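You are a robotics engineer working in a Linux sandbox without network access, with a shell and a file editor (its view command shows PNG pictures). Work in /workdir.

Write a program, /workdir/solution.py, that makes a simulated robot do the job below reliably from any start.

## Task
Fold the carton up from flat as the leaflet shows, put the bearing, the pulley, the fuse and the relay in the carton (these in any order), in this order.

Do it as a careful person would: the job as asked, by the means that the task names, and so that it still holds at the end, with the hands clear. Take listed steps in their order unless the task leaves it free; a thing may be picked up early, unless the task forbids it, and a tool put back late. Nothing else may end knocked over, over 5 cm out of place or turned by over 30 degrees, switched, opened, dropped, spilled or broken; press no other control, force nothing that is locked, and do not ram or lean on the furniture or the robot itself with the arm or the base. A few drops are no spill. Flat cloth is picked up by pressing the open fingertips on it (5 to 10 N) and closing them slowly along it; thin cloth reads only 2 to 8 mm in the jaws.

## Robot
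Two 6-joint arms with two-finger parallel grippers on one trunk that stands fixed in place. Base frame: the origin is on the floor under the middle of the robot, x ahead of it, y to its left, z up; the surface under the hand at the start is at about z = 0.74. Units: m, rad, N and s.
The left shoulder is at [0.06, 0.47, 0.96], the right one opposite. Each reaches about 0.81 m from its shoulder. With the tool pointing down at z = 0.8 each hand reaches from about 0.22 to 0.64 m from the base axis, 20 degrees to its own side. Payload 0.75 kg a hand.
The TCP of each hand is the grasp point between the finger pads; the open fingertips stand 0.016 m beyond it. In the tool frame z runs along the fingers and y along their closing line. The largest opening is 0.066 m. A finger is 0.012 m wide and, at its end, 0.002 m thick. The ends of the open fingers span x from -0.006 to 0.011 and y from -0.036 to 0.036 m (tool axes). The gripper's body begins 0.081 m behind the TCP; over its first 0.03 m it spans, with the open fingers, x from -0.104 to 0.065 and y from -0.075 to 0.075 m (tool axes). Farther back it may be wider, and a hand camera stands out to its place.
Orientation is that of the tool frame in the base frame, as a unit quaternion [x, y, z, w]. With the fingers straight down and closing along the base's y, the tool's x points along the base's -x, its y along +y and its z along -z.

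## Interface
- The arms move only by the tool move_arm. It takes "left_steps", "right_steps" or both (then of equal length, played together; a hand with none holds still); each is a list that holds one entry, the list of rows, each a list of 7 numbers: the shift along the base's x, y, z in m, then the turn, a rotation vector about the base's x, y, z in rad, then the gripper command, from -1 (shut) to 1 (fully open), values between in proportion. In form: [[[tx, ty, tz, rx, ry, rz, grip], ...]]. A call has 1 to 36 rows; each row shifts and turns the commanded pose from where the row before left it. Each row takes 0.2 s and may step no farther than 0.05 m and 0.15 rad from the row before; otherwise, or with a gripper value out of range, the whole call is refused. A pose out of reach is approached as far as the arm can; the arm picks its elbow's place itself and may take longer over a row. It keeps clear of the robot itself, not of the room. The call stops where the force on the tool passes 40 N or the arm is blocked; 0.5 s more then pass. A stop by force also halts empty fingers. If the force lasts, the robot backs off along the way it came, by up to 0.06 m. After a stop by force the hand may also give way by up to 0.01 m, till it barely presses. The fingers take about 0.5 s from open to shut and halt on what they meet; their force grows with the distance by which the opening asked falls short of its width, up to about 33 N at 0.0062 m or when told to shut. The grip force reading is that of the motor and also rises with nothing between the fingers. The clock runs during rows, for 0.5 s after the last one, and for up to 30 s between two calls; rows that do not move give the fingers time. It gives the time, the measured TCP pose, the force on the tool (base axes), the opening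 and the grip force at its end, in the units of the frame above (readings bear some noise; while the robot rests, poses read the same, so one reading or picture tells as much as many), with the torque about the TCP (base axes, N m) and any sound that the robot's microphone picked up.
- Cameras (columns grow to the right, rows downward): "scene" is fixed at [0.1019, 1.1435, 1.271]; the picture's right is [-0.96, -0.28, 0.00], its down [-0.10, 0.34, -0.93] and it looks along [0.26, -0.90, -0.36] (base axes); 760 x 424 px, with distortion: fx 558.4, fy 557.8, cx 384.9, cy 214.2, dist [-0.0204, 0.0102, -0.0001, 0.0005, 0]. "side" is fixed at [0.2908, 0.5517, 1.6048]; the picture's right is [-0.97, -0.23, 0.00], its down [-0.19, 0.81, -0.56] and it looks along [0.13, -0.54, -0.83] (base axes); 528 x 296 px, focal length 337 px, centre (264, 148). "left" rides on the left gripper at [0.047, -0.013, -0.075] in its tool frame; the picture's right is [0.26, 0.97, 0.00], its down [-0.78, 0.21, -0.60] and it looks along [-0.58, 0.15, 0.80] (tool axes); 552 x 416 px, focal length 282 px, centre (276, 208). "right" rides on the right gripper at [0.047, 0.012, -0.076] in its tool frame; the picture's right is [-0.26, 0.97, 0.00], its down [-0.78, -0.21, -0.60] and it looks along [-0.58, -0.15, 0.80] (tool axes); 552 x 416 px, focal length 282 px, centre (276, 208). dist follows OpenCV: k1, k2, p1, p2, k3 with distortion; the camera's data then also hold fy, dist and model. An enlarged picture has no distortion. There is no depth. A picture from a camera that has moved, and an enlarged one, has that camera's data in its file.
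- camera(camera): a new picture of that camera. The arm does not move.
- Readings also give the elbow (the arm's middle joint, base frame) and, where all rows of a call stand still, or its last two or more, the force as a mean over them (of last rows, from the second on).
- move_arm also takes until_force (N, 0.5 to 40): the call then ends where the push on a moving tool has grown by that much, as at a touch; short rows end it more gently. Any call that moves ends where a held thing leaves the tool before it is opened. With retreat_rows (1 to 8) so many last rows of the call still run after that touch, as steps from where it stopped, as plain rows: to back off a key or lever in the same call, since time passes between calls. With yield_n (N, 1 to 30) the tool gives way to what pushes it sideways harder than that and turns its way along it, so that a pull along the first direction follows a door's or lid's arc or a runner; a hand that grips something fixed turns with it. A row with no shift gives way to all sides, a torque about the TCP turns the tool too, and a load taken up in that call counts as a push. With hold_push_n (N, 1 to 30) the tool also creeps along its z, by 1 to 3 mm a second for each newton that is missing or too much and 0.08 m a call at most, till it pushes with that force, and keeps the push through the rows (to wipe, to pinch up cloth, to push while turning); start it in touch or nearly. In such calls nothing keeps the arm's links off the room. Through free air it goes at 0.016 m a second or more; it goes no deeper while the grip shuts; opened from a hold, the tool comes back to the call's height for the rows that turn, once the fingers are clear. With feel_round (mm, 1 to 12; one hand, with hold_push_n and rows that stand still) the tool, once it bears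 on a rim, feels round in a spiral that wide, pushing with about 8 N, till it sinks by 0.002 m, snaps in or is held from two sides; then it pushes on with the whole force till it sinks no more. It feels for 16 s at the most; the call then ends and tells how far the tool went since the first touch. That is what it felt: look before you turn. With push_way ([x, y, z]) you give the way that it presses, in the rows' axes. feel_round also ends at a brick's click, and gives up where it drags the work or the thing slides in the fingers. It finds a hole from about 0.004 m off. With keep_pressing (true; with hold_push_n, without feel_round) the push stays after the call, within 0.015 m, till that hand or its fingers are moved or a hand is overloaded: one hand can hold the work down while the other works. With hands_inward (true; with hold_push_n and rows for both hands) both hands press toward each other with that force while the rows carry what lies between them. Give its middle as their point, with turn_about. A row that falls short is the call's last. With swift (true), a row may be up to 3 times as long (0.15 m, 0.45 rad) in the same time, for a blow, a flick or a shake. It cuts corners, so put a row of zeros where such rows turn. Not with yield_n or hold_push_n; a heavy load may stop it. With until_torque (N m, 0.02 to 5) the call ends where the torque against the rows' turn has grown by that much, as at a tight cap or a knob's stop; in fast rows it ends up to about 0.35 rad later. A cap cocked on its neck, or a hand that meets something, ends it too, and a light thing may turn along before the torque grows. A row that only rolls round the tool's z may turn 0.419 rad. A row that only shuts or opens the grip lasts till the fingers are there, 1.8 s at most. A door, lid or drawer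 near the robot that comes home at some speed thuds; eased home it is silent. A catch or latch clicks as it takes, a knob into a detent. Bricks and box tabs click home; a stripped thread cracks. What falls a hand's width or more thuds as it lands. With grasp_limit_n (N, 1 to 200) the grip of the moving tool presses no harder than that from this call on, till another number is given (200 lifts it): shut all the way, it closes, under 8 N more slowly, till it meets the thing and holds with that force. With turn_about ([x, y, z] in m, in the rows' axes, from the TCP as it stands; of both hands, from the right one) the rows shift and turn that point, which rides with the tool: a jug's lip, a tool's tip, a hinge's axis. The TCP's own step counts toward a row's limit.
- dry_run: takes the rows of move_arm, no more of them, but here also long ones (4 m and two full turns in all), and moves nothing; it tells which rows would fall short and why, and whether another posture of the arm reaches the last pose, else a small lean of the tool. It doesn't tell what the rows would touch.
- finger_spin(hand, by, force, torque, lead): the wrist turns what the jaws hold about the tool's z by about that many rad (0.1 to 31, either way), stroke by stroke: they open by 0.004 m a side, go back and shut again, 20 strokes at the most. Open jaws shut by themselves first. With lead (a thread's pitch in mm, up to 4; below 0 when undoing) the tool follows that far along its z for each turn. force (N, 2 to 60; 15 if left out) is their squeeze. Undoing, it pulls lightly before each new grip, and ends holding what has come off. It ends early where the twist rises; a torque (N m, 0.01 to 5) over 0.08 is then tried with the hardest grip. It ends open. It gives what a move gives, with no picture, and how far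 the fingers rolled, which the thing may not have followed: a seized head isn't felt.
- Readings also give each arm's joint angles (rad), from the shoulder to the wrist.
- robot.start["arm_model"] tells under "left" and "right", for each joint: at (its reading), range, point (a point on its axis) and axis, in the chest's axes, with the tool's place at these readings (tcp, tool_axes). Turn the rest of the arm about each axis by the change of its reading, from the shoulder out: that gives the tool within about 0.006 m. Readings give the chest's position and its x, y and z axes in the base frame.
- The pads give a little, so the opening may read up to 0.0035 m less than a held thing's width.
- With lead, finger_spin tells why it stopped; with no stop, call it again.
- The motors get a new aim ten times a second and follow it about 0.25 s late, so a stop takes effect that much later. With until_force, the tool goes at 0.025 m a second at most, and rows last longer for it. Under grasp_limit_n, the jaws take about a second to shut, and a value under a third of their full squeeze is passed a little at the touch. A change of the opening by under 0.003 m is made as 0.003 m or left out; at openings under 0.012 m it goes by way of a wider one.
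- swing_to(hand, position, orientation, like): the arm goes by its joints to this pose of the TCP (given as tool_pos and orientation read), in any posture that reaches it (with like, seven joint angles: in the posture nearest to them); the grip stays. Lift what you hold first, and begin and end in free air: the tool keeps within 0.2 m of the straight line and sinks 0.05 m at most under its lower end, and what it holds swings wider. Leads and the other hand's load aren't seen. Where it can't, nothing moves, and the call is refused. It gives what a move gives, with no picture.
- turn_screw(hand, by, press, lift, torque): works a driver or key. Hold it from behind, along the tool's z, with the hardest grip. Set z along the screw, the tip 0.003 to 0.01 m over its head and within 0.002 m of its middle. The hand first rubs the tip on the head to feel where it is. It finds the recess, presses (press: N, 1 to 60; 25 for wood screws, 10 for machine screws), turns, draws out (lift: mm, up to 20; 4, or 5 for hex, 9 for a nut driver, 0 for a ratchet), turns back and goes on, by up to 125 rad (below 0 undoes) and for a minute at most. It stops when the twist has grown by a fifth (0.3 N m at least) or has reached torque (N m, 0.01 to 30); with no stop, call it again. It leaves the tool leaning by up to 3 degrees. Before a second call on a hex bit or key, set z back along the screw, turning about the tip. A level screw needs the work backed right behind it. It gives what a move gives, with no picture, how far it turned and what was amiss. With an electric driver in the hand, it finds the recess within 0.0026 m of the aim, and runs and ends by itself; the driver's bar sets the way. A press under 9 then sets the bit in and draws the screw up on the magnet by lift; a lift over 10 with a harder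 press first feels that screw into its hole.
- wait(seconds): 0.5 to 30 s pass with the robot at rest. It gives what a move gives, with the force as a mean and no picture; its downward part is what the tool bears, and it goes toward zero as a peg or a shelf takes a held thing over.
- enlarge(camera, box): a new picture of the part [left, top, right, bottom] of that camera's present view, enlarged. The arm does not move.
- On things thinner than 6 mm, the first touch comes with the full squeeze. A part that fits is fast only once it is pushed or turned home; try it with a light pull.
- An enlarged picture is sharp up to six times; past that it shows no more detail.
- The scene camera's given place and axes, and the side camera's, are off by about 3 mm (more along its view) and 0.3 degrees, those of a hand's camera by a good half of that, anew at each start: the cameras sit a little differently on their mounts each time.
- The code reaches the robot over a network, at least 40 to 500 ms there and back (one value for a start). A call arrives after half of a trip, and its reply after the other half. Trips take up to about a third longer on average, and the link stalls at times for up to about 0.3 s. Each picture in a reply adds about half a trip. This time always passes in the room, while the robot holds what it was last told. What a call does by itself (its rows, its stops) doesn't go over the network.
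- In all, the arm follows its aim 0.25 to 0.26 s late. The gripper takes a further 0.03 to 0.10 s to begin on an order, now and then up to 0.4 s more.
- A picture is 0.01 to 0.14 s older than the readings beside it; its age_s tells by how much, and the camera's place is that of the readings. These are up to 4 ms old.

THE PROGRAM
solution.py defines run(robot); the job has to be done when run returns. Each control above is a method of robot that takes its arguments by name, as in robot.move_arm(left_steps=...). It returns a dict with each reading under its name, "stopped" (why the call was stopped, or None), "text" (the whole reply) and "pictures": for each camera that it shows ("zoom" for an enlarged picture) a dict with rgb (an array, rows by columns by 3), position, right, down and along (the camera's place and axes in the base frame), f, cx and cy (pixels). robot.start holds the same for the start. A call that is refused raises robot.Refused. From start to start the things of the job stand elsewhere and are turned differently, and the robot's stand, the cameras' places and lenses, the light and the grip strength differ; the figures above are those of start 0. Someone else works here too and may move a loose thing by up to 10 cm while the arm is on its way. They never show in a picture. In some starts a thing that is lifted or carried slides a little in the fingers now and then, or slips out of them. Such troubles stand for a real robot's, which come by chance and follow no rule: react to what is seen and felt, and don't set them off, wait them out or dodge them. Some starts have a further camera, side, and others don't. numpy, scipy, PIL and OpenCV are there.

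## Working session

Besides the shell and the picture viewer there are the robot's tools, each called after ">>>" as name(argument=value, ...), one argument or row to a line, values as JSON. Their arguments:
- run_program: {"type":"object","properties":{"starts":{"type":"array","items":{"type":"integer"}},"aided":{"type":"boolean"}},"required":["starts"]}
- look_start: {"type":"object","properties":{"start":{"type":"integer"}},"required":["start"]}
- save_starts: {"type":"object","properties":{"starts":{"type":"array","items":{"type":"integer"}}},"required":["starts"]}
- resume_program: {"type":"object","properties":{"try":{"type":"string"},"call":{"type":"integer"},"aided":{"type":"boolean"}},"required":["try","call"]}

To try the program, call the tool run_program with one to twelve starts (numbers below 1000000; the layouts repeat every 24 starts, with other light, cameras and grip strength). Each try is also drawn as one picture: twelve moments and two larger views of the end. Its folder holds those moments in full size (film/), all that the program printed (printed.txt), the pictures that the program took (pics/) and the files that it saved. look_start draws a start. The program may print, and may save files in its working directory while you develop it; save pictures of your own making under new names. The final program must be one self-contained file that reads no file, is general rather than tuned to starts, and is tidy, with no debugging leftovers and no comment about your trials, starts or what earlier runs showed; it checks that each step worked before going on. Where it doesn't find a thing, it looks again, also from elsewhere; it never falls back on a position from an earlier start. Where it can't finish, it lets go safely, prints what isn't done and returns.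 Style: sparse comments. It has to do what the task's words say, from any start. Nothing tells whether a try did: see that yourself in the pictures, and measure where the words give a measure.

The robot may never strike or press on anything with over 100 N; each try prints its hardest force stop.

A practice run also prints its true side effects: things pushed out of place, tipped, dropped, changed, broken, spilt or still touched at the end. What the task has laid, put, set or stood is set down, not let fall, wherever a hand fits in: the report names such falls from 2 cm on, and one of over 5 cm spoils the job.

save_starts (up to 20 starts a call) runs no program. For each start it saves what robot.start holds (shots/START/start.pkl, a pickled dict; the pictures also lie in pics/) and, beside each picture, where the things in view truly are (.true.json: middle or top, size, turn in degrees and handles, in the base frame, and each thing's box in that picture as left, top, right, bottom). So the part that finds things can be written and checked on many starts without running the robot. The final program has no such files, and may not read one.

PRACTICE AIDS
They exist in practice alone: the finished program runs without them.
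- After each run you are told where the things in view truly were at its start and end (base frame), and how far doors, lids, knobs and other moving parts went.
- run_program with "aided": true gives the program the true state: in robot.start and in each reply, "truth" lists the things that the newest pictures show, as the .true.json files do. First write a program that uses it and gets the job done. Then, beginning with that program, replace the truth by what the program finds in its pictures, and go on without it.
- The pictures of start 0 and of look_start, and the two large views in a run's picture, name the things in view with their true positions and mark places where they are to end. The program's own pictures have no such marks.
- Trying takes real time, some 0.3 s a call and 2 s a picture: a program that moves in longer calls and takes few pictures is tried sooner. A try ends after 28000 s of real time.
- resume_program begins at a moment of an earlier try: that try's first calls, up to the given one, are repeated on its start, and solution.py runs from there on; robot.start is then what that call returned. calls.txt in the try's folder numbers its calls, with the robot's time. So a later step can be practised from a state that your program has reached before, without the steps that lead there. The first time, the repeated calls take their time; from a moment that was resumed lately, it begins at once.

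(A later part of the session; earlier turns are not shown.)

```bash
cd /workdir; cat src/a_base.py src/c_robot.py src/d_bench.py
```

```text
"""Folds a roll-end tray carton from its flat blank and puts four parts in it."""
import itertools
import re

import cv2
import numpy as np
from scipy.ndimage import map_coordinates
from scipy.optimize import least_squares
from scipy.spatial.transform import Rotation

X, Y, Z = np.eye(3)
NONE = np.zeros(3)
TABLE = 0.74
OPEN = 0.066
THICK = 0.003
SIDES = (-1, 1)
ALOFT = np.array([-np.inf, -np.inf, TABLE + 0.125])
STAY = (None, None, None)
CELL = 0.004
GRID = np.array([[(x, y, TABLE) for y in np.arange(-0.7, 0.7, CELL)] for x in np.arange(0.12, 0.86, CELL)])


class Setback(Exception):
    """A step did not go as planned."""


def sin(degrees):
    return np.sin(np.radians(degrees))


def cos(degrees):
    return np.cos(np.radians(degrees))


def tan(degrees):
    return np.tan(np.radians(degrees))


def norm(vector):
    return float(np.linalg.norm(vector))


def unit(vector):
    return np.asarray(vector, float) / max(norm(vector), 1e-9)


def turn(vector):
    return Rotation.from_rotvec(vector).as_matrix()


def turn_of(matrix):
    return Rotation.from_matrix(matrix).as_rotvec()


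def tool_axes(along, closing):
    z = unit(along)
    y = unit(closing - (closing @ z) * z)
    return np.column_stack([np.cross(y, z), y, z])


def facing(heading, lean):
    """Fingers down and closing across the heading; the hand, with its camera behind it, leans back by this much."""
    return tool_axes(-Z + tan(lean) * heading, np.cross(Z, heading))


def fingertip(axes, width, finger):
    """From the TCP to the end of the finger on the side of the vector `finger`, or to the middle."""
    side = 0 if finger is None else np.sign(axes[:, 1] @ finger)
    return axes @ [0.003, side * width / 2, 0.016]


def tip_at(point, axes, width, finger=None):
    return point - fingertip(axes, width, finger), axes, width


class Arm:
    """Kinematics of one arm, and commands that allow for its soft, sticky joints."""

    JOINTS = [0, 1, 3, 4, 5, 6]
    STICTION = np.array([1.7, 0, 6, 2.5, 3.8, 2.5]) / 1000
    LOADED_STICTION = np.array([0, 0.75, 0, 0, 0, 0])
    STIFFNESS = np.array([90, 250, 270, 60, 90, 10.0])
    SAG = np.array([0, 2.26, 2.05, 2.5, 3, 0]) / 1000
    MOST_LOAD = np.array([0.05, 0.012, 0.012, 0.02, 0.02, 0.02])

    def __init__(self, start, name):
        model = start["arm_model"][name]
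        chest, origin = np.array(start["chest axes"]).T, np.array(start["chest position"])
        self.name, self.side = name, 1 if name == "right" else -1
        self.home = np.array(model["at"])[self.JOINTS]
        self.limits = np.array(model["range"])[self.JOINTS]
        self.points = np.array(model["point"])[self.JOINTS] @ chest.T + origin
        self.axes = np.array([unit(chest @ model["axis"][j]) for j in self.JOINTS])
        self.tcp = chest @ model["tcp"] + origin
        self.tool = Rotation.from_matrix(chest @ np.array(model["tool_axes"]).T).as_matrix()
        self.offset, self.mount = np.zeros(6), np.zeros(6)
        self.bias, self.heading = np.zeros(6), np.zeros(6)
        self.relax()
        self.read(start)
        self.halt(OPEN)

    def halt(self, width):
        """At the start and after a stop, the arm is told to stay where it is."""
        self.aim, self.width, self.command = self.q.copy(), width, self.forward(self.q - self.sag(self.q))[:2]

    def read(self, reply):
        position = np.array(reply[self.name + "_tool_pos"])
        axes = Rotation.from_quat(reply[self.name + "_orientation"]).as_matrix()
        self.reading = position, axes
        self.opening = reply[self.name + "_opening"]
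        self.force = np.array(reply[self.name + "_ft_force"])
        # The pose reads finer than the joint angles do.
        q = np.array(reply[self.name + "_joint angles"])[self.JOINTS]
        p, r, jacobian, _ = self.forward(q)
        weight = np.repeat([1e4, 1e3], 3)
        a, miss = jacobian * weight[:, None], np.r_[position - p, turn_of(axes @ r.T)] * weight
        self.q = q + np.linalg.solve(a.T @ a + np.eye(6) / 0.002 ** 2, a.T @ miss)

    def forward(self, q):
        r, t, axes, points = np.eye(3), NONE, [], []
        for axis, point, step in zip(self.axes, self.points, turn(self.axes * (q - self.home)[:, None])):
            axes.append(r @ axis)
            points.append(r @ point + t)
            r, t = r @ step, t + r @ (point - step @ point)
        p, axes, points = r @ self.tcp + t, np.array(axes), np.array(points)
        return p, r @ self.tool, np.vstack([np.cross(axes, p - points).T, axes.T]), points

    def inverse(self, position, axes, q):
        weight = np.repeat([1, 0.2], 3)
        for _ in range(60):
            p, r, jacobian, _ = self.forward(q + self.offset)
            a, miss = jacobian * weight[:, None], np.r_[position - p, turn_of(axes @ r.T)] * weight
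            if norm(miss) < 1e-4:
                break
            step = np.linalg.solve(a.T @ a + 1e-4 * np.eye(6), a.T @ miss)
            q = np.clip(q + step / max(1, abs(step).max() / 0.3), *self.limits.T)
        if norm(miss) > 1e-3:
            raise Setback(f"the {self.name} hand does not reach {np.round(position, 2)}")
        return q

    def sag(self, q):
        p, r, jacobian, points = self.forward(q)
        torque = np.zeros(6)
        for mass, centre, n in (0.8, points[1:3].mean(0), 2), (0.9, points[3], 3), (0.9, p - 0.11 * r[:, 2], 6):
            torque[:n] += np.sum(jacobian[3:].T[:n] * np.cross(centre - points[:n], -9.81 * mass * Z), 1)
        return torque * self.SAG

    def pose(self):
        return self.forward(self.q + self.offset)[:2]

    def target(self):
        return self.forward(self.aim + self.offset)[:2]

    def tip(self, finger=None):
        position, axes = self.pose()
        return position + fingertip(axes, self.opening, finger)

    def away(self, point):
        return unit((point - self.points[1]) * [1, 1, 0])

    def span(self, point):
        return norm((point - self.points[1])[:2])

    def stretch(self, position, axes):
        """Distance from the shoulder to the wrist at this pose of the tool."""
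        return norm(position - 0.2 * axes[:, 2] - self.points[1])

    def relax(self):
        self.push, self.load, self.holding = NONE, np.zeros(6), False

    def learn(self, moved):
        """Makes up for the miss after a move in free air. A gross one means that the robot has changed its command."""
        if norm(self.pose()[0] - self.target()[0]) > 0.009:
            self.command = self.command_for(self.q)
        else:
            self.bias += 0.2 * moved * np.clip(self.aim - self.q, -0.008, 0.008)

    def strain(self):
        """Leans harder into a load that holds the hand back."""
        self.load = np.clip(self.load + 0.5 * (self.aim - self.q), -self.MOST_LOAD, self.MOST_LOAD)

    def plan(self, way, step, swing):
        """Joint angles and openings along straight lines through (position, axes, width); None keeps one."""
        (p, r), q, width, stations = self.target(), self.aim, self.width, []
        for position, axes, wanted in way:
            position, axes = p if position is None else position, r if axes is None else axes
            wanted, twist = width if wanted is None else wanted, turn_of(axes @ r.T)
            n = max(1, int(np.ceil(max(norm(position - p) / step, norm(twist) / swing) - 1e-6)))
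            for t in np.arange(1, n + 1) / n:
                q = self.inverse(p + t * (position - p), turn(t * twist) @ r, q)
                stations.append((q, width + t * (wanted - width)))
            p, r, width = position, axes, wanted
        return stations

    def effort(self, q):
        return self.forward(q)[2][:3].T @ self.push / self.STIFFNESS

    def command_for(self, q):
        """The pose to ask for so that the arm, heading as it is, comes to q and pushes with self.push there."""
        sag = self.sag(q)
        stiction = (self.STICTION + self.LOADED_STICTION * abs(sag)) * self.heading
        return self.forward(q + stiction + self.effort(q) + self.bias + self.load - sag)[:2]

    def commands(self, stations):
        last, poses = self.aim.copy(), []
        for q, _ in stations:
            moved = abs(q - last) > 0.0015
            self.heading[moved], last[moved] = np.sign(q - last)[moved], q[moved]
            poses.append(self.command_for(q))
        return poses


def sidewise(arm, u, lean, tilt=0):
    """Fingers down and closing across the carton; the hand leans to its own end, and by tilt away from the robot."""
    v = np.cross(Z, u)
    return tool_axes(-Z - arm.side * tan(lean) * u - tan(tilt) / cos(lean) * v, -arm.side * v)


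def endwise(arm, u, lean, tilt=0):
    """As sidewise, but closing along the carton."""
    return tool_axes(-Z - arm.side * tan(lean) * u - tan(tilt) * np.cross(Z, u), -u)


def aimed_at(point, axes, distance, width=OPEN):
    """The pose from which the hand's camera sees the point clear of the fingers."""
    return point - axes @ (distance * unit([-0.27, 0, 0.96]) + [0.047, 0, -0.075]), axes, width


class Rig:
    """Both arms and their cameras."""

    def __init__(self, robot):
        self.robot = robot
        self.left, self.right = self.arms = Arm(robot.start, "left"), Arm(robot.start, "right")
        self.clicks, self.views = 0, {}

    def other(self, arm):
        return self.left if arm is self.right else self.right

    def take(self, reply):
        for arm in self.arms:
            arm.read(reply)
        self.views.clear()
        self.clicks += sum(line.count("click") for line in reply["text"].split("\n") if line.startswith("heard"))
        return reply

    def view(self, arm):
        return View(self.robot.camera(camera=arm.name)["pictures"][arm.name], arm)

    def move(self, ways, step=0.035, swing=0.12, free=False, carrying=False):
        """Moves each arm of `ways` along its way. In free air the arms learn how far they miss."""
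        before = {arm: arm.q.copy() for arm in ways}
        plans = {arm: arm.plan(ways.get(arm, [STAY]), step, swing) for arm in self.arms if arm in ways or arm.holding}
        length = max(map(len, plans.values()))
        plans = {arm: plan + plan[-1:] * (length - len(plan)) for arm, plan in plans.items()}
        poses = {arm: arm.commands(plan) for arm, plan in plans.items()}
        done = 0
        while done < length:
            done = self.send(plans, poses, done, carrying)
        for arm in ways if free else ():
            arm.learn(abs(arm.q - before[arm]) > 0.01)

    def travel(self, goals, carrying=False):
        """Takes each hand up, over and down to its goal, a list of poses."""
        ways = {}
        for arm, way in goals.items():
            arm.relax()
            (here, axes), (there, turned, width) = arm.target(), way[0]
            ways[arm] = [(np.maximum(here, ALOFT), axes, None), (np.maximum(there, ALOFT), turned, width), *way, STAY]
        self.move(ways, free=True, carrying=carrying)

    def send(self, plans, poses, first, carrying):
        """Plays as many stations from `first` on as one call takes; gives the next one to play."""
        rows, stations = {arm: [] for arm in plans}, []
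        for index in range(first, len(next(iter(plans.values())))):
            steps = {arm: np.r_[poses[arm][index][0] - arm.command[0], turn_of(poses[arm][index][1] @ arm.command[1].T)]
                     for arm in plans}
            n = int(np.ceil(max(max(norm(s[:3]) / 0.049, norm(s[3:]) / 0.148, 0.1) for s in steps.values())))
            if len(stations) + n > 36:
                break
            stations += [index] * n
            for arm, step in steps.items():
                arm.command, (arm.aim, arm.width) = poses[arm][index], plans[arm][index]
                rows[arm] += [[*map(float, step / n), float(np.clip(2 * arm.width / OPEN - 1, -1, 1))]] * n
        try:
            reply = self.take(self.robot.move_arm(**{arm.name + "_steps": [rows[arm]] for arm in rows}))
        except self.robot.Refused as refusal:
            raise Setback(f"a move was refused: {refusal}")
        reason = reply["stopped"]
        if not reason:
            return stations[-1] + 1
        row = re.search(r"row (\d+)", reason)
        reached = stations[min(int(row.group(1)), len(stations)) - 1] if row else first
        for arm in self.arms:
            if arm in plans or arm.name in reason:
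                arm.halt(plans[arm][reached][1] if arm in plans else arm.width)
        # Card that brushes both fingers passes for a held thing.
        if "left the tool" in reason and not carrying:
            return reached
        raise Setback(reason.split(";")[0])

    def touch_down(self, poses, force):
        """Lowers the hands to these poses and pushes down till the force reads this much; the push stays on."""
        ways = {arm: [pose] for arm, pose in poses.items()}
        while ways:
            for arm in ways:
                arm.push = arm.push - np.clip(force - arm.force[2], 2.5, 5) * Z
            self.move(ways, step=0.005)
            ways = {arm: [STAY] for arm in ways if arm.force[2] < force - 2 and norm(arm.push) < 45}
        for arm in poses:
            if arm.force[2] < 0.6 * force:
                raise Setback("a fingertip found nothing to stand on")
            position, axes = arm.target()
            standing = arm.inverse(np.r_[position[:2], arm.pose()[0][2]], axes, arm.aim)
            arm.aim, arm.load, arm.push = standing, arm.aim + arm.effort(arm.aim) - standing, NONE


class Sighting:
    """Where one hand's camera saw the flat blank, in the camera's own axes, and how surely."""

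    def __init__(self, carton, view, state, matches):
        (axes, *_), (origin, *_) = carton.frames(state)
        panel, points, pixels, normal = matches
        self.view, self.mark = view, points.mean(0)
        middle = origin + axes @ self.mark
        self.seen = view.axes.T @ (middle - view.position), view.axes.T @ axes
        spokes = carton.placed(state, panel, points) - middle
        shown = [view.project(middle + view.axes @ nudge[:3] + spokes @ turn(view.axes @ nudge[3:]).T)
                 for nudge in 1e-5 * np.eye(7, 6, -1)]
        slope = np.sum((np.array(shown[1:]) - shown[0]) * normal, 2) / 1.5e-5
        covariance = np.linalg.inv(slope @ slope.T) + np.diag([7e-4] * 3 + [2e-3] * 3) ** 2
        self.weight = np.linalg.inv(np.linalg.cholesky(covariance))

    def misfit(self, axes, origin):
        view = self.view
        return self.weight @ np.r_[self.seen[0] - view.axes.T @ (origin + axes @ self.mark - view.position),
                                   turn_of(self.seen[1] @ axes.T @ view.axes)]


def calibrate(arms, carton, sightings):
    """Finds the joints' zero errors, the cameras' seats and the blank's pose that agree with all sightings."""
    spread = np.tile([0.025, 0.015, 0.015, 0.04, 0.03, 0.03] + [0.0012] * 3 + [0.003] * 3, len(arms))

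    def errors(guess):
        state = {**carton.state, **dict(zip(carton.POSE, guess[:3] * [0.01, 0.01, 1] + pose))}
        (axes, *_), (origin, *_) = carton.frames(state)
        for arm, values in zip(arms, (guess[3:] * spread).reshape(-1, 12)):
            arm.offset, arm.mount = values[:6], values[6:]
        for s in sightings:
            s.view.place(s.view.arm.offset, s.view.arm.mount)
        return state, np.array([s.misfit(axes, origin) for s in sightings]).reshape(-1, 6)

    pose = np.array([carton[key] for key in carton.POSE])
    fit = least_squares(lambda guess: np.r_[errors(guess)[1].ravel(), guess[3:], guess[:3] / 2],
                        np.zeros(3 + len(spread)), loss="soft_l1", f_scale=2, ftol=1e-4)
    carton.state, misses = errors(fit.x)
    return np.linalg.norm(misses, axis=1)


class Bench:
    """The robot and what it knows of the things on its table."""

    def __init__(self, robot):
        self.robot, self.rig, self.carton, self.table_edge = robot, Rig(robot), Carton(), None

    def look_pose(self, arm, lean=25):
        end = self.carton.point(arm.side * 0.17, 0, 0)
        end[:2] = np.clip(end[0], 0.37, 0.47), -arm.side * np.clip(-arm.side * end[1], 0.14, 0.26)
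        return aimed_at(end, sidewise(arm, -Y, lean), 0.25)

    def clear_for(self, arm):
        """Takes the other hand out of the middle of the table."""
        other = self.rig.other(arm)
        if -other.side * other.target()[0][1] < 0.16:
            self.rig.travel({other: [self.look_pose(other)]})

    def withdraw(self):
        """Opens the hands a little and takes them clear, by turns in case they are in each other's way."""
        waiting = sorted(self.rig.arms, key=lambda arm: arm.holding)
        for arm in waiting * 4:
            if arm not in waiting:
                continue
            try:
                arm.relax()
                position, axes = arm.pose()
                if position[2] < ALOFT[2] - 0.01:
                    loose, back = min(arm.opening + 0.012, OPEN), position - 0.03 * axes[:, 2]
                    self.rig.move({arm: [(position, axes, loose), STAY, STAY, (back, None, None)]})
                self.rig.travel({arm: [self.look_pose(arm)]})
                waiting.remove(arm)
            except Setback:
                continue

    def insist(self, what, step, *arguments, tries=5):
        """Tries the step till it works; tells whether it did."""
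        for _ in range(tries):
            try:
                step(*arguments)
                return True
            except Setback as setback:
                print(f"Trying to {what}: {setback}.")
                self.withdraw()
        return False

    def find_blank(self):
        """Finds the flat blank, and from it how the arms' readings are off."""
        rig, carton, sightings = self.rig, self.carton, []
        scene = View(self.robot.camera(camera="scene")["pictures"]["scene"])
        state = carton.search_pose([scene], {**carton.state, "x": 0.45, "y": 0, "yaw": 0}, 0.2, 90, 0.02)
        state = carton.search_pose([scene], state, 0.024, 8, 0.008)
        carton.state = carton.refine([scene], state, carton.POSE, (5, 3, 2))[0]
        freedom = {**carton.POSE, "z": 0.02, "roll": 5, "pitch": 5}
        for hold, lean, back, distance in ((sidewise, 25, 0, 0.25), (endwise, 40, 0, 0.24), (endwise, 12, 0.06, 0.21),
                                           (sidewise, 10, 0, 0.19), (sidewise, 35, 0.06, 0.3)):
            ends = {arm: np.minimum(carton.point(arm.side * 0.17, 0, 0), [0.47, 1, 1]) - back * X for arm in rig.arms}
            for arm, end in ends.items():
                end[1] = -arm.side * max(-arm.side * end[1], 0.14)
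            rig.travel({arm: [aimed_at(end, hold(arm, -Y, lean), distance)] for arm, end in ends.items()})
            for view in map(rig.view, rig.arms):
                state = carton.search_pose([view], carton.state, 0.07, 12, 0.01)
                state, (matches,), share = carton.refine([view], state, freedom, (24, 16, 10, 6, 4, 3))
                if share > 0.8 and len(matches[0]) > 60:
                    sightings.append(Sighting(carton, view, state, matches))
            misses = calibrate(rig.arms, carton, sightings)
        sightings = [s for s, miss in zip(sightings, misses) if miss < 5]
        if len(sightings) < len(misses):
            calibrate(rig.arms, carton, sightings)
        if min(sum(s.view.arm is arm for s in sightings) for arm in rig.arms) < 3:
            raise Setback("the blank was not seen alike from all sides")

    def look(self, arms, *doubts):
        """Brings the carton's pose up to date, and the creases in doubt; each doubt lists the settings to try."""
        rig, views = self.rig, []
        for lean in 25, 8:
            if views or not set(arms) <= set(rig.views):
                rig.travel({arm: [self.look_pose(arm, lean)] for arm in arms})
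                rig.views = {arm: rig.view(arm) for arm in arms}
            views += [rig.views[arm].within(self.table_edge) for arm in arms]
            if self.carton.fit(views, doubts, held=any(arm.holding for arm in rig.arms)):
                return
        raise Setback("the carton is not where it was looked for")
```

```bash
cd /workdir; cat src/e_fold.py
```

```text
class Finger:
    """One fingertip, steered in mm and N along the carton's u (counted toward the hand's own end), its v, and up."""

    def __init__(self, folder, arm, axes, width=0, toward=None):
        self.folder, self.rig, self.carton, self.arm = folder, folder.rig, folder.carton, arm
        self.axes, self.width, self.ground = axes, width, folder.ground[arm]
        self.toward = None if toward is None else self.vector(*toward, 0)

    @property
    def height(self):
        return 1000 * (self.arm.tip(self.toward)[2] - TABLE - self.ground)

    def vector(self, u, v, up):
        return self.arm.side * u * self.carton.u + v * self.carton.v + up * Z

    def point(self, u, v, height):
        return self.carton.point(0, 0, self.ground) + self.vector(u, v, height) / 1000

    def pose(self, u, v, height, width=None, axes=None):
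        self.width, self.axes = self.width if width is None else width, self.axes if axes is None else axes
        return tip_at(self.point(u, v, height), self.axes, self.width / 1000, self.toward)

    def reach(self, *points):
        self.rig.travel({self.arm: [self.pose(*point) for point in points]})

    def go(self, *points, push=NONE, step=20):
        """The holding hand meanwhile pushes back."""
        self.arm.push, holder = self.vector(*push), self.rig.other(self.arm)
        if holder.holding:
            holder.push = -0.6 * self.arm.push * [1, 1, 0]
        self.rig.move({self.arm: [self.pose(*point) for point in points]}, step / 1000)

    def plant(self, u, v):
        """Stands the tip on the table."""
        self.reach((u, v, 10))
        self.rig.touch_down({self.arm: self.pose(u, v, 0)}, 15)
        self.arm.relax()
        self.ground = self.folder.ground[self.arm] = self.arm.tip(self.toward)[2] - TABLE


def polar(radius, degrees):
    return radius * np.array([cos(degrees), sin(degrees)])


class Folder:
    """Folds the carton. One hand holds it down while the other works."""

    def __init__(self, bench):
        self.bench, self.rig, self.carton = bench, bench.rig, bench.carton
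        self.ground = dict.fromkeys(self.rig.arms, 0.002)

    @property
    def station(self):
        return max(0.39, self.bench.table_edge + 0.085)

    def press(self, spots, lean):
        """Stands each hand's shut fingers on the card at (u, v), and presses."""
        fingers = {}
        for arm, spot in spots.items():
            for tilt in 0, -4, -8:
                fingers[arm] = Finger(self, arm, sidewise(arm, -Y, lean, tilt))
                if arm.stretch(*fingers[arm].pose(*spot, 0)[:2]) < 0.52:
                    break
        self.rig.travel({arm: [fingers[arm].pose(*spot, 14)] for arm, spot in spots.items()})
        self.rig.touch_down({arm: fingers[arm].pose(*spot, 4) for arm, spot in spots.items()}, 17)
        self.ground.update({arm: arm.tip()[2] - TABLE - THICK for arm in spots})

    def hold(self, arm, u, v, lean, *doubts):
        self.press({arm: (u, v)}, lean)
        self.bench.look([self.rig.other(arm)], *doubts)
        arm.holding = True

    def shift(self, x, slack=1):
        """Slides the carton by its flat ends to the middle of the table, square to the robot and this far from it."""
        rig, carton = self.rig, self.carton
        flat = [arm for arm in rig.arms if carton["outer", arm.side] < 15]
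        for _ in range(4):
            self.bench.look(rig.arms)
            middle, goal, yaw = carton.point(0, 0, 0), np.array([x, 0, TABLE]), carton["yaw"]
            if not flat or max(abs(middle[0] - x) / 0.008, abs(middle[1]) / 0.015, abs(yaw) / 4) < slack:
                return
            across = {arm: np.clip(1000 * (0.4 - carton.point(arm.side * 0.16, 0, 0)[0]), -45, 45) for arm in flat}
            self.press({arm: (160, across[arm]) if arm in flat else (47, 0) for arm in rig.arms}, 23)
            ways, shares = {}, np.linspace(0, 1, 2 + int(abs(yaw) / 5))[1:]
            for arm in rig.arms:
                (position, axes), spoke = arm.target(), arm.tip() - middle
                shifts = [t * (goal - middle) + turn(np.radians(-t * yaw) * Z) @ spoke - spoke for t in shares]
                ways[arm] = [(position + shift, axes, None) for shift in shifts]
                arm.push = 7 * unit(shifts[-1] - ([NONE] + shifts)[-2])
            rig.move(ways, 0.008)
            lags = {arm: (arm.target()[0] - arm.pose()[0]) * [1, 1, 0] for arm in rig.arms}
            rig.move({arm: [(arm.target()[0] + 1.4 * lag, None, None)] for arm, lag in lags.items()}, 0.004)
            carton.state.update(x=x, y=0, yaw=0)
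        raise Setback("the carton does not slide into place")

    def repeat(self, action, arm, doubt, done, complaint):
        """Acts and looks by turns till it is done."""
        for tries_left in 3, 2, 1, 0:
            self.bench.look([arm], doubt)
            if done():
                return
            if tries_left:
                action()
        raise Setback(complaint)

    def lift_ear(self, arm, sv):
        """Pushes on the edge of a flat ear, so that friction takes it up."""
        finger, v = Finger(self, arm, endwise(arm, self.carton.u, 14), 66, (1, 0)), sv * 100
        finger.plant(192, v)
        finger.go((186.5, v, 0), (186.5, v, 0), push=(-11, 0, -2))
        for angles in (3, 7, 12, 17, 22), (27, 32, 37, 42):
            finger.go(*[(114.7 + 71.5 * cos(a), v, 71.5 * sin(a)) for a in angles],
                      push=(-11 * cos(angles[1] + 2), 0, -11 * sin(angles[1] + 2)), step=7)
        finger.go((181, v, 55), (205, v, 40))

    def pull_wall(self, arm, sv):
        """Takes the lifted ear in the jaws and turns the wall up by it."""
        rig, v = self.rig, sv * 105
        finger = Finger(self, arm, endwise(arm, self.carton.u, 42), 66, (1, 0))
        finger.reach((205, v, 20))
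        finger.go((200, v, 5), (166, v, 7))
        rig.move({arm: [(None, None, 0)] * 3})
        if arm.opening < 0.0008:
            raise Setback("the ear is not in the jaws")
        rig.travel({rig.other(arm): [self.bench.look_pose(rig.other(arm))]})
        (position, axes), crease, most = arm.target(), finger.point(0, sv * 77, 1), 45 if sv < 0 else 60
        angles = *range(5, most + 1, 5), *np.linspace(most, 0.6 * (most - 14), 4)
        turns = [turn(np.radians(sv * angle) * self.carton.u) for angle in angles]
        rig.move({arm: [(crease + r @ (position - crease), r @ axes, None) for r in turns]})
        position, axes = arm.target()
        rig.move({arm: [(None, None, 0.05)] * 3 + [(position - 0.06 * axes[:, 2] + 0.02 * Z, None, None)]})

    def on_ear(self, sv, angle, along, up, off=0):
        """The point beside an ear at this angle, so far along it, up its wall and off its outer face."""
        wall, (out, inward) = self.carton["wall", sv], polar(along, angle) + polar(off, angle - 90)
        return 114.7 + out, sv * (77 + up * cos(wall) - inward * sin(wall)), up * sin(wall) + inward * cos(wall)

    def flatten_ear(self, arm, sv):
        finger = Finger(self, arm, sidewise(arm, self.carton.u, 15))
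        finger.reach(self.on_ear(sv, 40, 56, 14))
        finger.go(*[self.on_ear(sv, angle, 56, 14) for angle in (20, 10, 0, -3)], step=8)
        finger.go(self.on_ear(sv, 30, 56, 14))

    def overfold_wall(self, arm, sv, u):
        """Gets a finger under the wall and lays it nearly onto the base, as it springs halfway back."""
        start = self.carton["wall", sv]
        finger = Finger(self, arm, sidewise(arm, self.carton.u, 33, sv * 8), 66, (0, sv))

        def behind(angle):
            if angle <= 80:
                below = np.interp(angle, [min(start, 79), 80], [max(57 * sin(start) - 7, 8), 11])
                return (u, sv * (77 + 57 * cos(angle) + 1.5 * sin(angle) - 0.2 * below), 57 * sin(angle) - below + 3,
                        np.interp(angle, [min(start, 69), 70], [66, 45]))
            out, up = polar(np.interp(angle, [125, 160], [46, 48]), angle) + polar(2, angle - 90)
            tilt = sv * np.interp(angle, [80, 130], [8, 15])
            return u, sv * (77 + out), up + 4.5, 45, sidewise(arm, self.carton.u, 33, tilt)

        finger.reach((u, sv * (90 + 57 * cos(start)), behind(start)[2]))
        finger.go(behind(start))
        for angle in 30, 45, 60, 80, 100, 115, 130:
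            if angle > start:
                push = 0, -sv * (7 if angle <= 80 else 8 * sin(angle)), 4 * cos(angle)
                finger.go(behind(max(start, angle - 7)), behind(angle), push=push, step=6)
                if angle > 50:
                    arm.strain()
        # From here on the ears are levered back, which takes much more force.
        for angle, force in (140, 10), (147, 17), (153, 19), (157, 20), (160, 20), (163, 20), (166, 20):
            finger.go(behind(angle), push=(3, -sv * 7 * sin(angle), -force), step=2)
            if angle > 155 and (finger.height < (20 if sv < 0 else 23) or norm(arm.force) > 32):
                break
        arm.relax()
        finger.go((u, sv * 45, 33), (u, sv * 70, 48), (u, sv * 100, 48))

    def raise_wall(self, sv):
        rig, look, carton, wall, ear = self.rig, self.bench.look, self.carton, ("wall", sv), ("ear", 1, sv)
        right, doubts = [rig.right], (between(wall, 0, 100), between(ear, -45, 45), between(("ear", -1, sv), -45, 10))
        look(rig.arms, *doubts)
        self.shift(max(0.425, self.bench.table_edge + 0.112) if sv < 0 else 0.39)
        if carton[wall] < 9:
            if carton[ear] < 11:
                self.hold(rig.left, 135, sv * 100, 20)
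                self.repeat(lambda: self.lift_ear(rig.right, sv), rig.right, between(ear, 0, 45),
                            lambda: carton[ear] >= 11, "the ear slips off the finger")
            self.pull_wall(rig.right, sv)
            look(rig.arms, between(wall, 0, 45), between(ear, 0, 45))
            if carton[wall] < 9:
                raise Setback("the wall did not come up with its ear")
        if carton[wall] < 35 and carton[ear] > 12:
            self.flatten_ear(rig.right, sv)
            look(right, between(wall, 0, 45), between(ear, 0, 45))
        arm, u, v = (rig.right, -40, 45) if sv < 0 else (rig.left, 80, -35)
        self.hold(rig.other(arm), 38 - u, v, 30)
        self.overfold_wall(arm, sv, u)
        carton.state.update({wall: 84, ear: -33, ("ear", -1, sv): -33})
        look(rig.arms, *doubts)
        if carton[wall] < 80:
            raise Setback("the wall sprang too far back")

    def fold_ear(self, arm, sv):
        rig, look, carton, wall, ear = self.rig, self.bench.look, self.carton, ("wall", sv), ("ear", arm.side, sv)
        doubt = [{ear: angle} for angle in (-35, -10, 0, 80)]
        look(rig.arms, doubt)
        self.shift(self.station, 2)
        # The holding fingers also keep the wall from leaning in, or its ear would catch on the flat end.
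        self.hold(rig.other(arm), 47, sv * 55, 23, between(wall, 70, 100))
        finger = Finger(self, arm, sidewise(arm, carton.u, 15))
        root = finger.point(115, sv * 77, 0)
        finger.reach(self.on_ear(sv, -57, 52, 33, 12))
        angles = *range(-42, 100, 20), *range(110, 171, 10), 130, 110, 90, 70
        finger.go(*[self.on_ear(sv, angle, 52, 33, 12) for angle in angles], step=15)
        carton.state[ear] = 80
        look(rig.arms, doubt)
        if norm(finger.point(115, sv * 77, 0) - root) > 0.008:
            raise Setback("the ear caught and dragged the carton along")
        if carton[ear] < 35:
            raise Setback("the ear still stands out")
        carton.state[ear] = 80

    def push_wall(self, arm, sv):
        """Pushes a standing wall past upright; the friction in its crease then keeps it some degrees farther in."""
        finger = Finger(self, arm, sidewise(arm, self.carton.u, 20))
        finger.reach((85, sv * 106, 43))
        finger.go((85, sv * 75.5, 43), push=(0, -3 * sv, 0), step=8)
        finger.go((85, sv * 100, 43), step=10)

    def lift_flap(self, arm):
        """Pushes on the edge of a flat end, so that friction takes it up, and curls it."""
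        finger = Finger(self, arm, endwise(arm, self.carton.u, 14), 66, (1, 0))
        start = max(self.carton["top", arm.side] + self.carton["inner", arm.side], 0)

        def edge(angle):
            outer = min(max(angle - start, 0) / 3, 6)
            out, up = polar(61, outer) + polar(np.interp(angle, [44, 60], [59, 54]), outer + angle)
            return 118 + out, 0, up

        finger.plant(244, 0)
        finger.go(*[edge(max(start - 5, 0))] * 2, push=(-10, 0, -2))
        for angles, force in ((2, 5, 8, 12, 16), 11.5), ((20, 24, 28), 13), ((33, 38, 44), 12):
            push = -force * cos(angles[1] + 3), 0, -force * sin(angles[1] + 3)
            finger.go(*[edge(max(start - 5, angle)) for angle in angles], push=push, step=5)
        finger.go(*map(edge, (50, 56, 64)), push=(-7, 0, -3), step=5)
        finger.go((226, 0, 56), (258, 0, 38))

    def raise_end(self, arm):
        """Reaches in under the curled end and stands its outer wall up, past the ears."""
        finger = Finger(self, arm, endwise(arm, self.carton.u, 42), 66, (1, 0))

        def under(*angles):
            return [(118 + 51 * cos(angle), 0, 51 * sin(angle)) for angle in angles]

        finger.reach((254, 0, 18))
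        finger.go((246, 0, 5), (200, 0, 5), (178, 0, 6), push=(-2, 0, 0), step=12)
        for angles in (12, 20, 30), (42, 55), (68, 80):
            finger.go(*under(*angles), push=(-5 * sin(angles[1]), 0, 4 * cos(angles[1])), step=8)
        finger.go(*under(60, 45, 30), (210, 0, 75))

    def roll_end(self, arm):
        """One finger rolls the end over; the other then backs it while the tabs are worked into their slots."""
        rig, u = self.rig, self.carton.u
        finger = Finger(self, arm, endwise(arm, u, 40), 66, (-1, 0))

        def rolled(angle, length, backing):
            inner = np.array([110.7, 57]) - polar(length, angle) + polar(1.5, angle + 90)
            out, down = 123 - inner[0], inner[1] - backing
            return inner[0], 0, inner[1], np.hypot(out, down), endwise(arm, u, np.degrees(np.arctan2(down, out)))

        def rock(leans, width, push=NONE):
            arm.push = push
            rig.move({arm: [tip_at(finger.point(110, 0, 16.5), endwise(arm, u, lean), width) for lean in leans]})

        finger.reach((215, 0, 78))
        finger.go((180, 0, 78), (145, 0, 86), (100, 0, 86), push=(-2, 0, 0), step=12)
        finger.go(rolled(-38, 35, 42), rolled(-20, 34, 38), push=(-2, 0, -1), step=12)
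        finger.go(rolled(-5, 34, 36), rolled(10, 34, 34), push=(0, 0, -4), step=12)
        finger.go(rolled(22, 37, 31), rolled(33, 42, 27), push=(0, 0, -5), step=12)
        finger.go(rolled(47, 46, 22), rolled(62, 47, 17), push=(0, 0, -2), step=12)
        for _ in range(4):
            rock((-3, 0, 3, 6, 8, 8), 0)
            if arm.opening < 0.0105:
                break
            rock((3, -3), arm.opening + 0.004)
        for lean in -4, -8, -12, -16, -20:
            heard = rig.clicks
            rock([lean], 0, -4 * Z)
            if heard >= 2:
                break
        rock([lean] * 3, 0.033)
        rock([0], 0.033)

    def seat_end(self, arm):
        """Presses on top of the rolled end, which takes the tabs all the way down."""
        finger = Finger(self, arm, sidewise(arm, self.carton.u, -3))
        finger.reach((113, 0, 74))
        self.rig.touch_down({arm: finger.pose(113, 0, 63)}, 24)
        arm.relax()
        finger.go((113, 0, 80))

    def close_end(self, arm):
        rig, look, carton, shapes = self.rig, self.bench.look, self.carton, end_shapes(arm.side)
        outer, top, inner = shapes[0]

        def stands():
            look(rig.arms, shapes)
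            return carton[outer] > (62 if rig.clicks >= 2 else 80)

        stood = stands()
        if not stood or rig.clicks < 2:
            self.shift(self.station, 2.5)
            self.hold(rig.other(arm), 47, 0, 23)
            self.repeat(lambda: self.lift_flap(arm), arm, shapes,
                        lambda: carton[outer] + carton[top] + carton[inner] > 11, "the end slips off the finger")
            self.repeat(lambda: self.raise_end(arm), arm, shapes, lambda: carton[outer] > 25, "the end wall stays down")
            if carton["outer", -arm.side] < 80:
                for sv in SIDES:
                    self.push_wall(arm, sv)
            self.roll_end(arm)
            if not stands():
                raise Setback("the end sprang open")
        carton.state.update(shapes[-1])
        self.seat_end(arm)
        if rig.clicks < 2 and not stood:
            raise Setback("the tabs did not click home")
        rig.clicks = 0

    def steps(self):
        arms, walls = self.rig.arms, {"front": -1, "back": 1}.items()
        return ([(f"raise the {name} wall", self.raise_wall, sv) for name, sv in walls]
                + [(f"fold the {arm.name} {name} ear in", self.fold_ear, arm, sv) for arm in arms for name, sv in walls]
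                + [(f"roll the {arm.name} end over", self.close_end, arm) for arm in arms])
```

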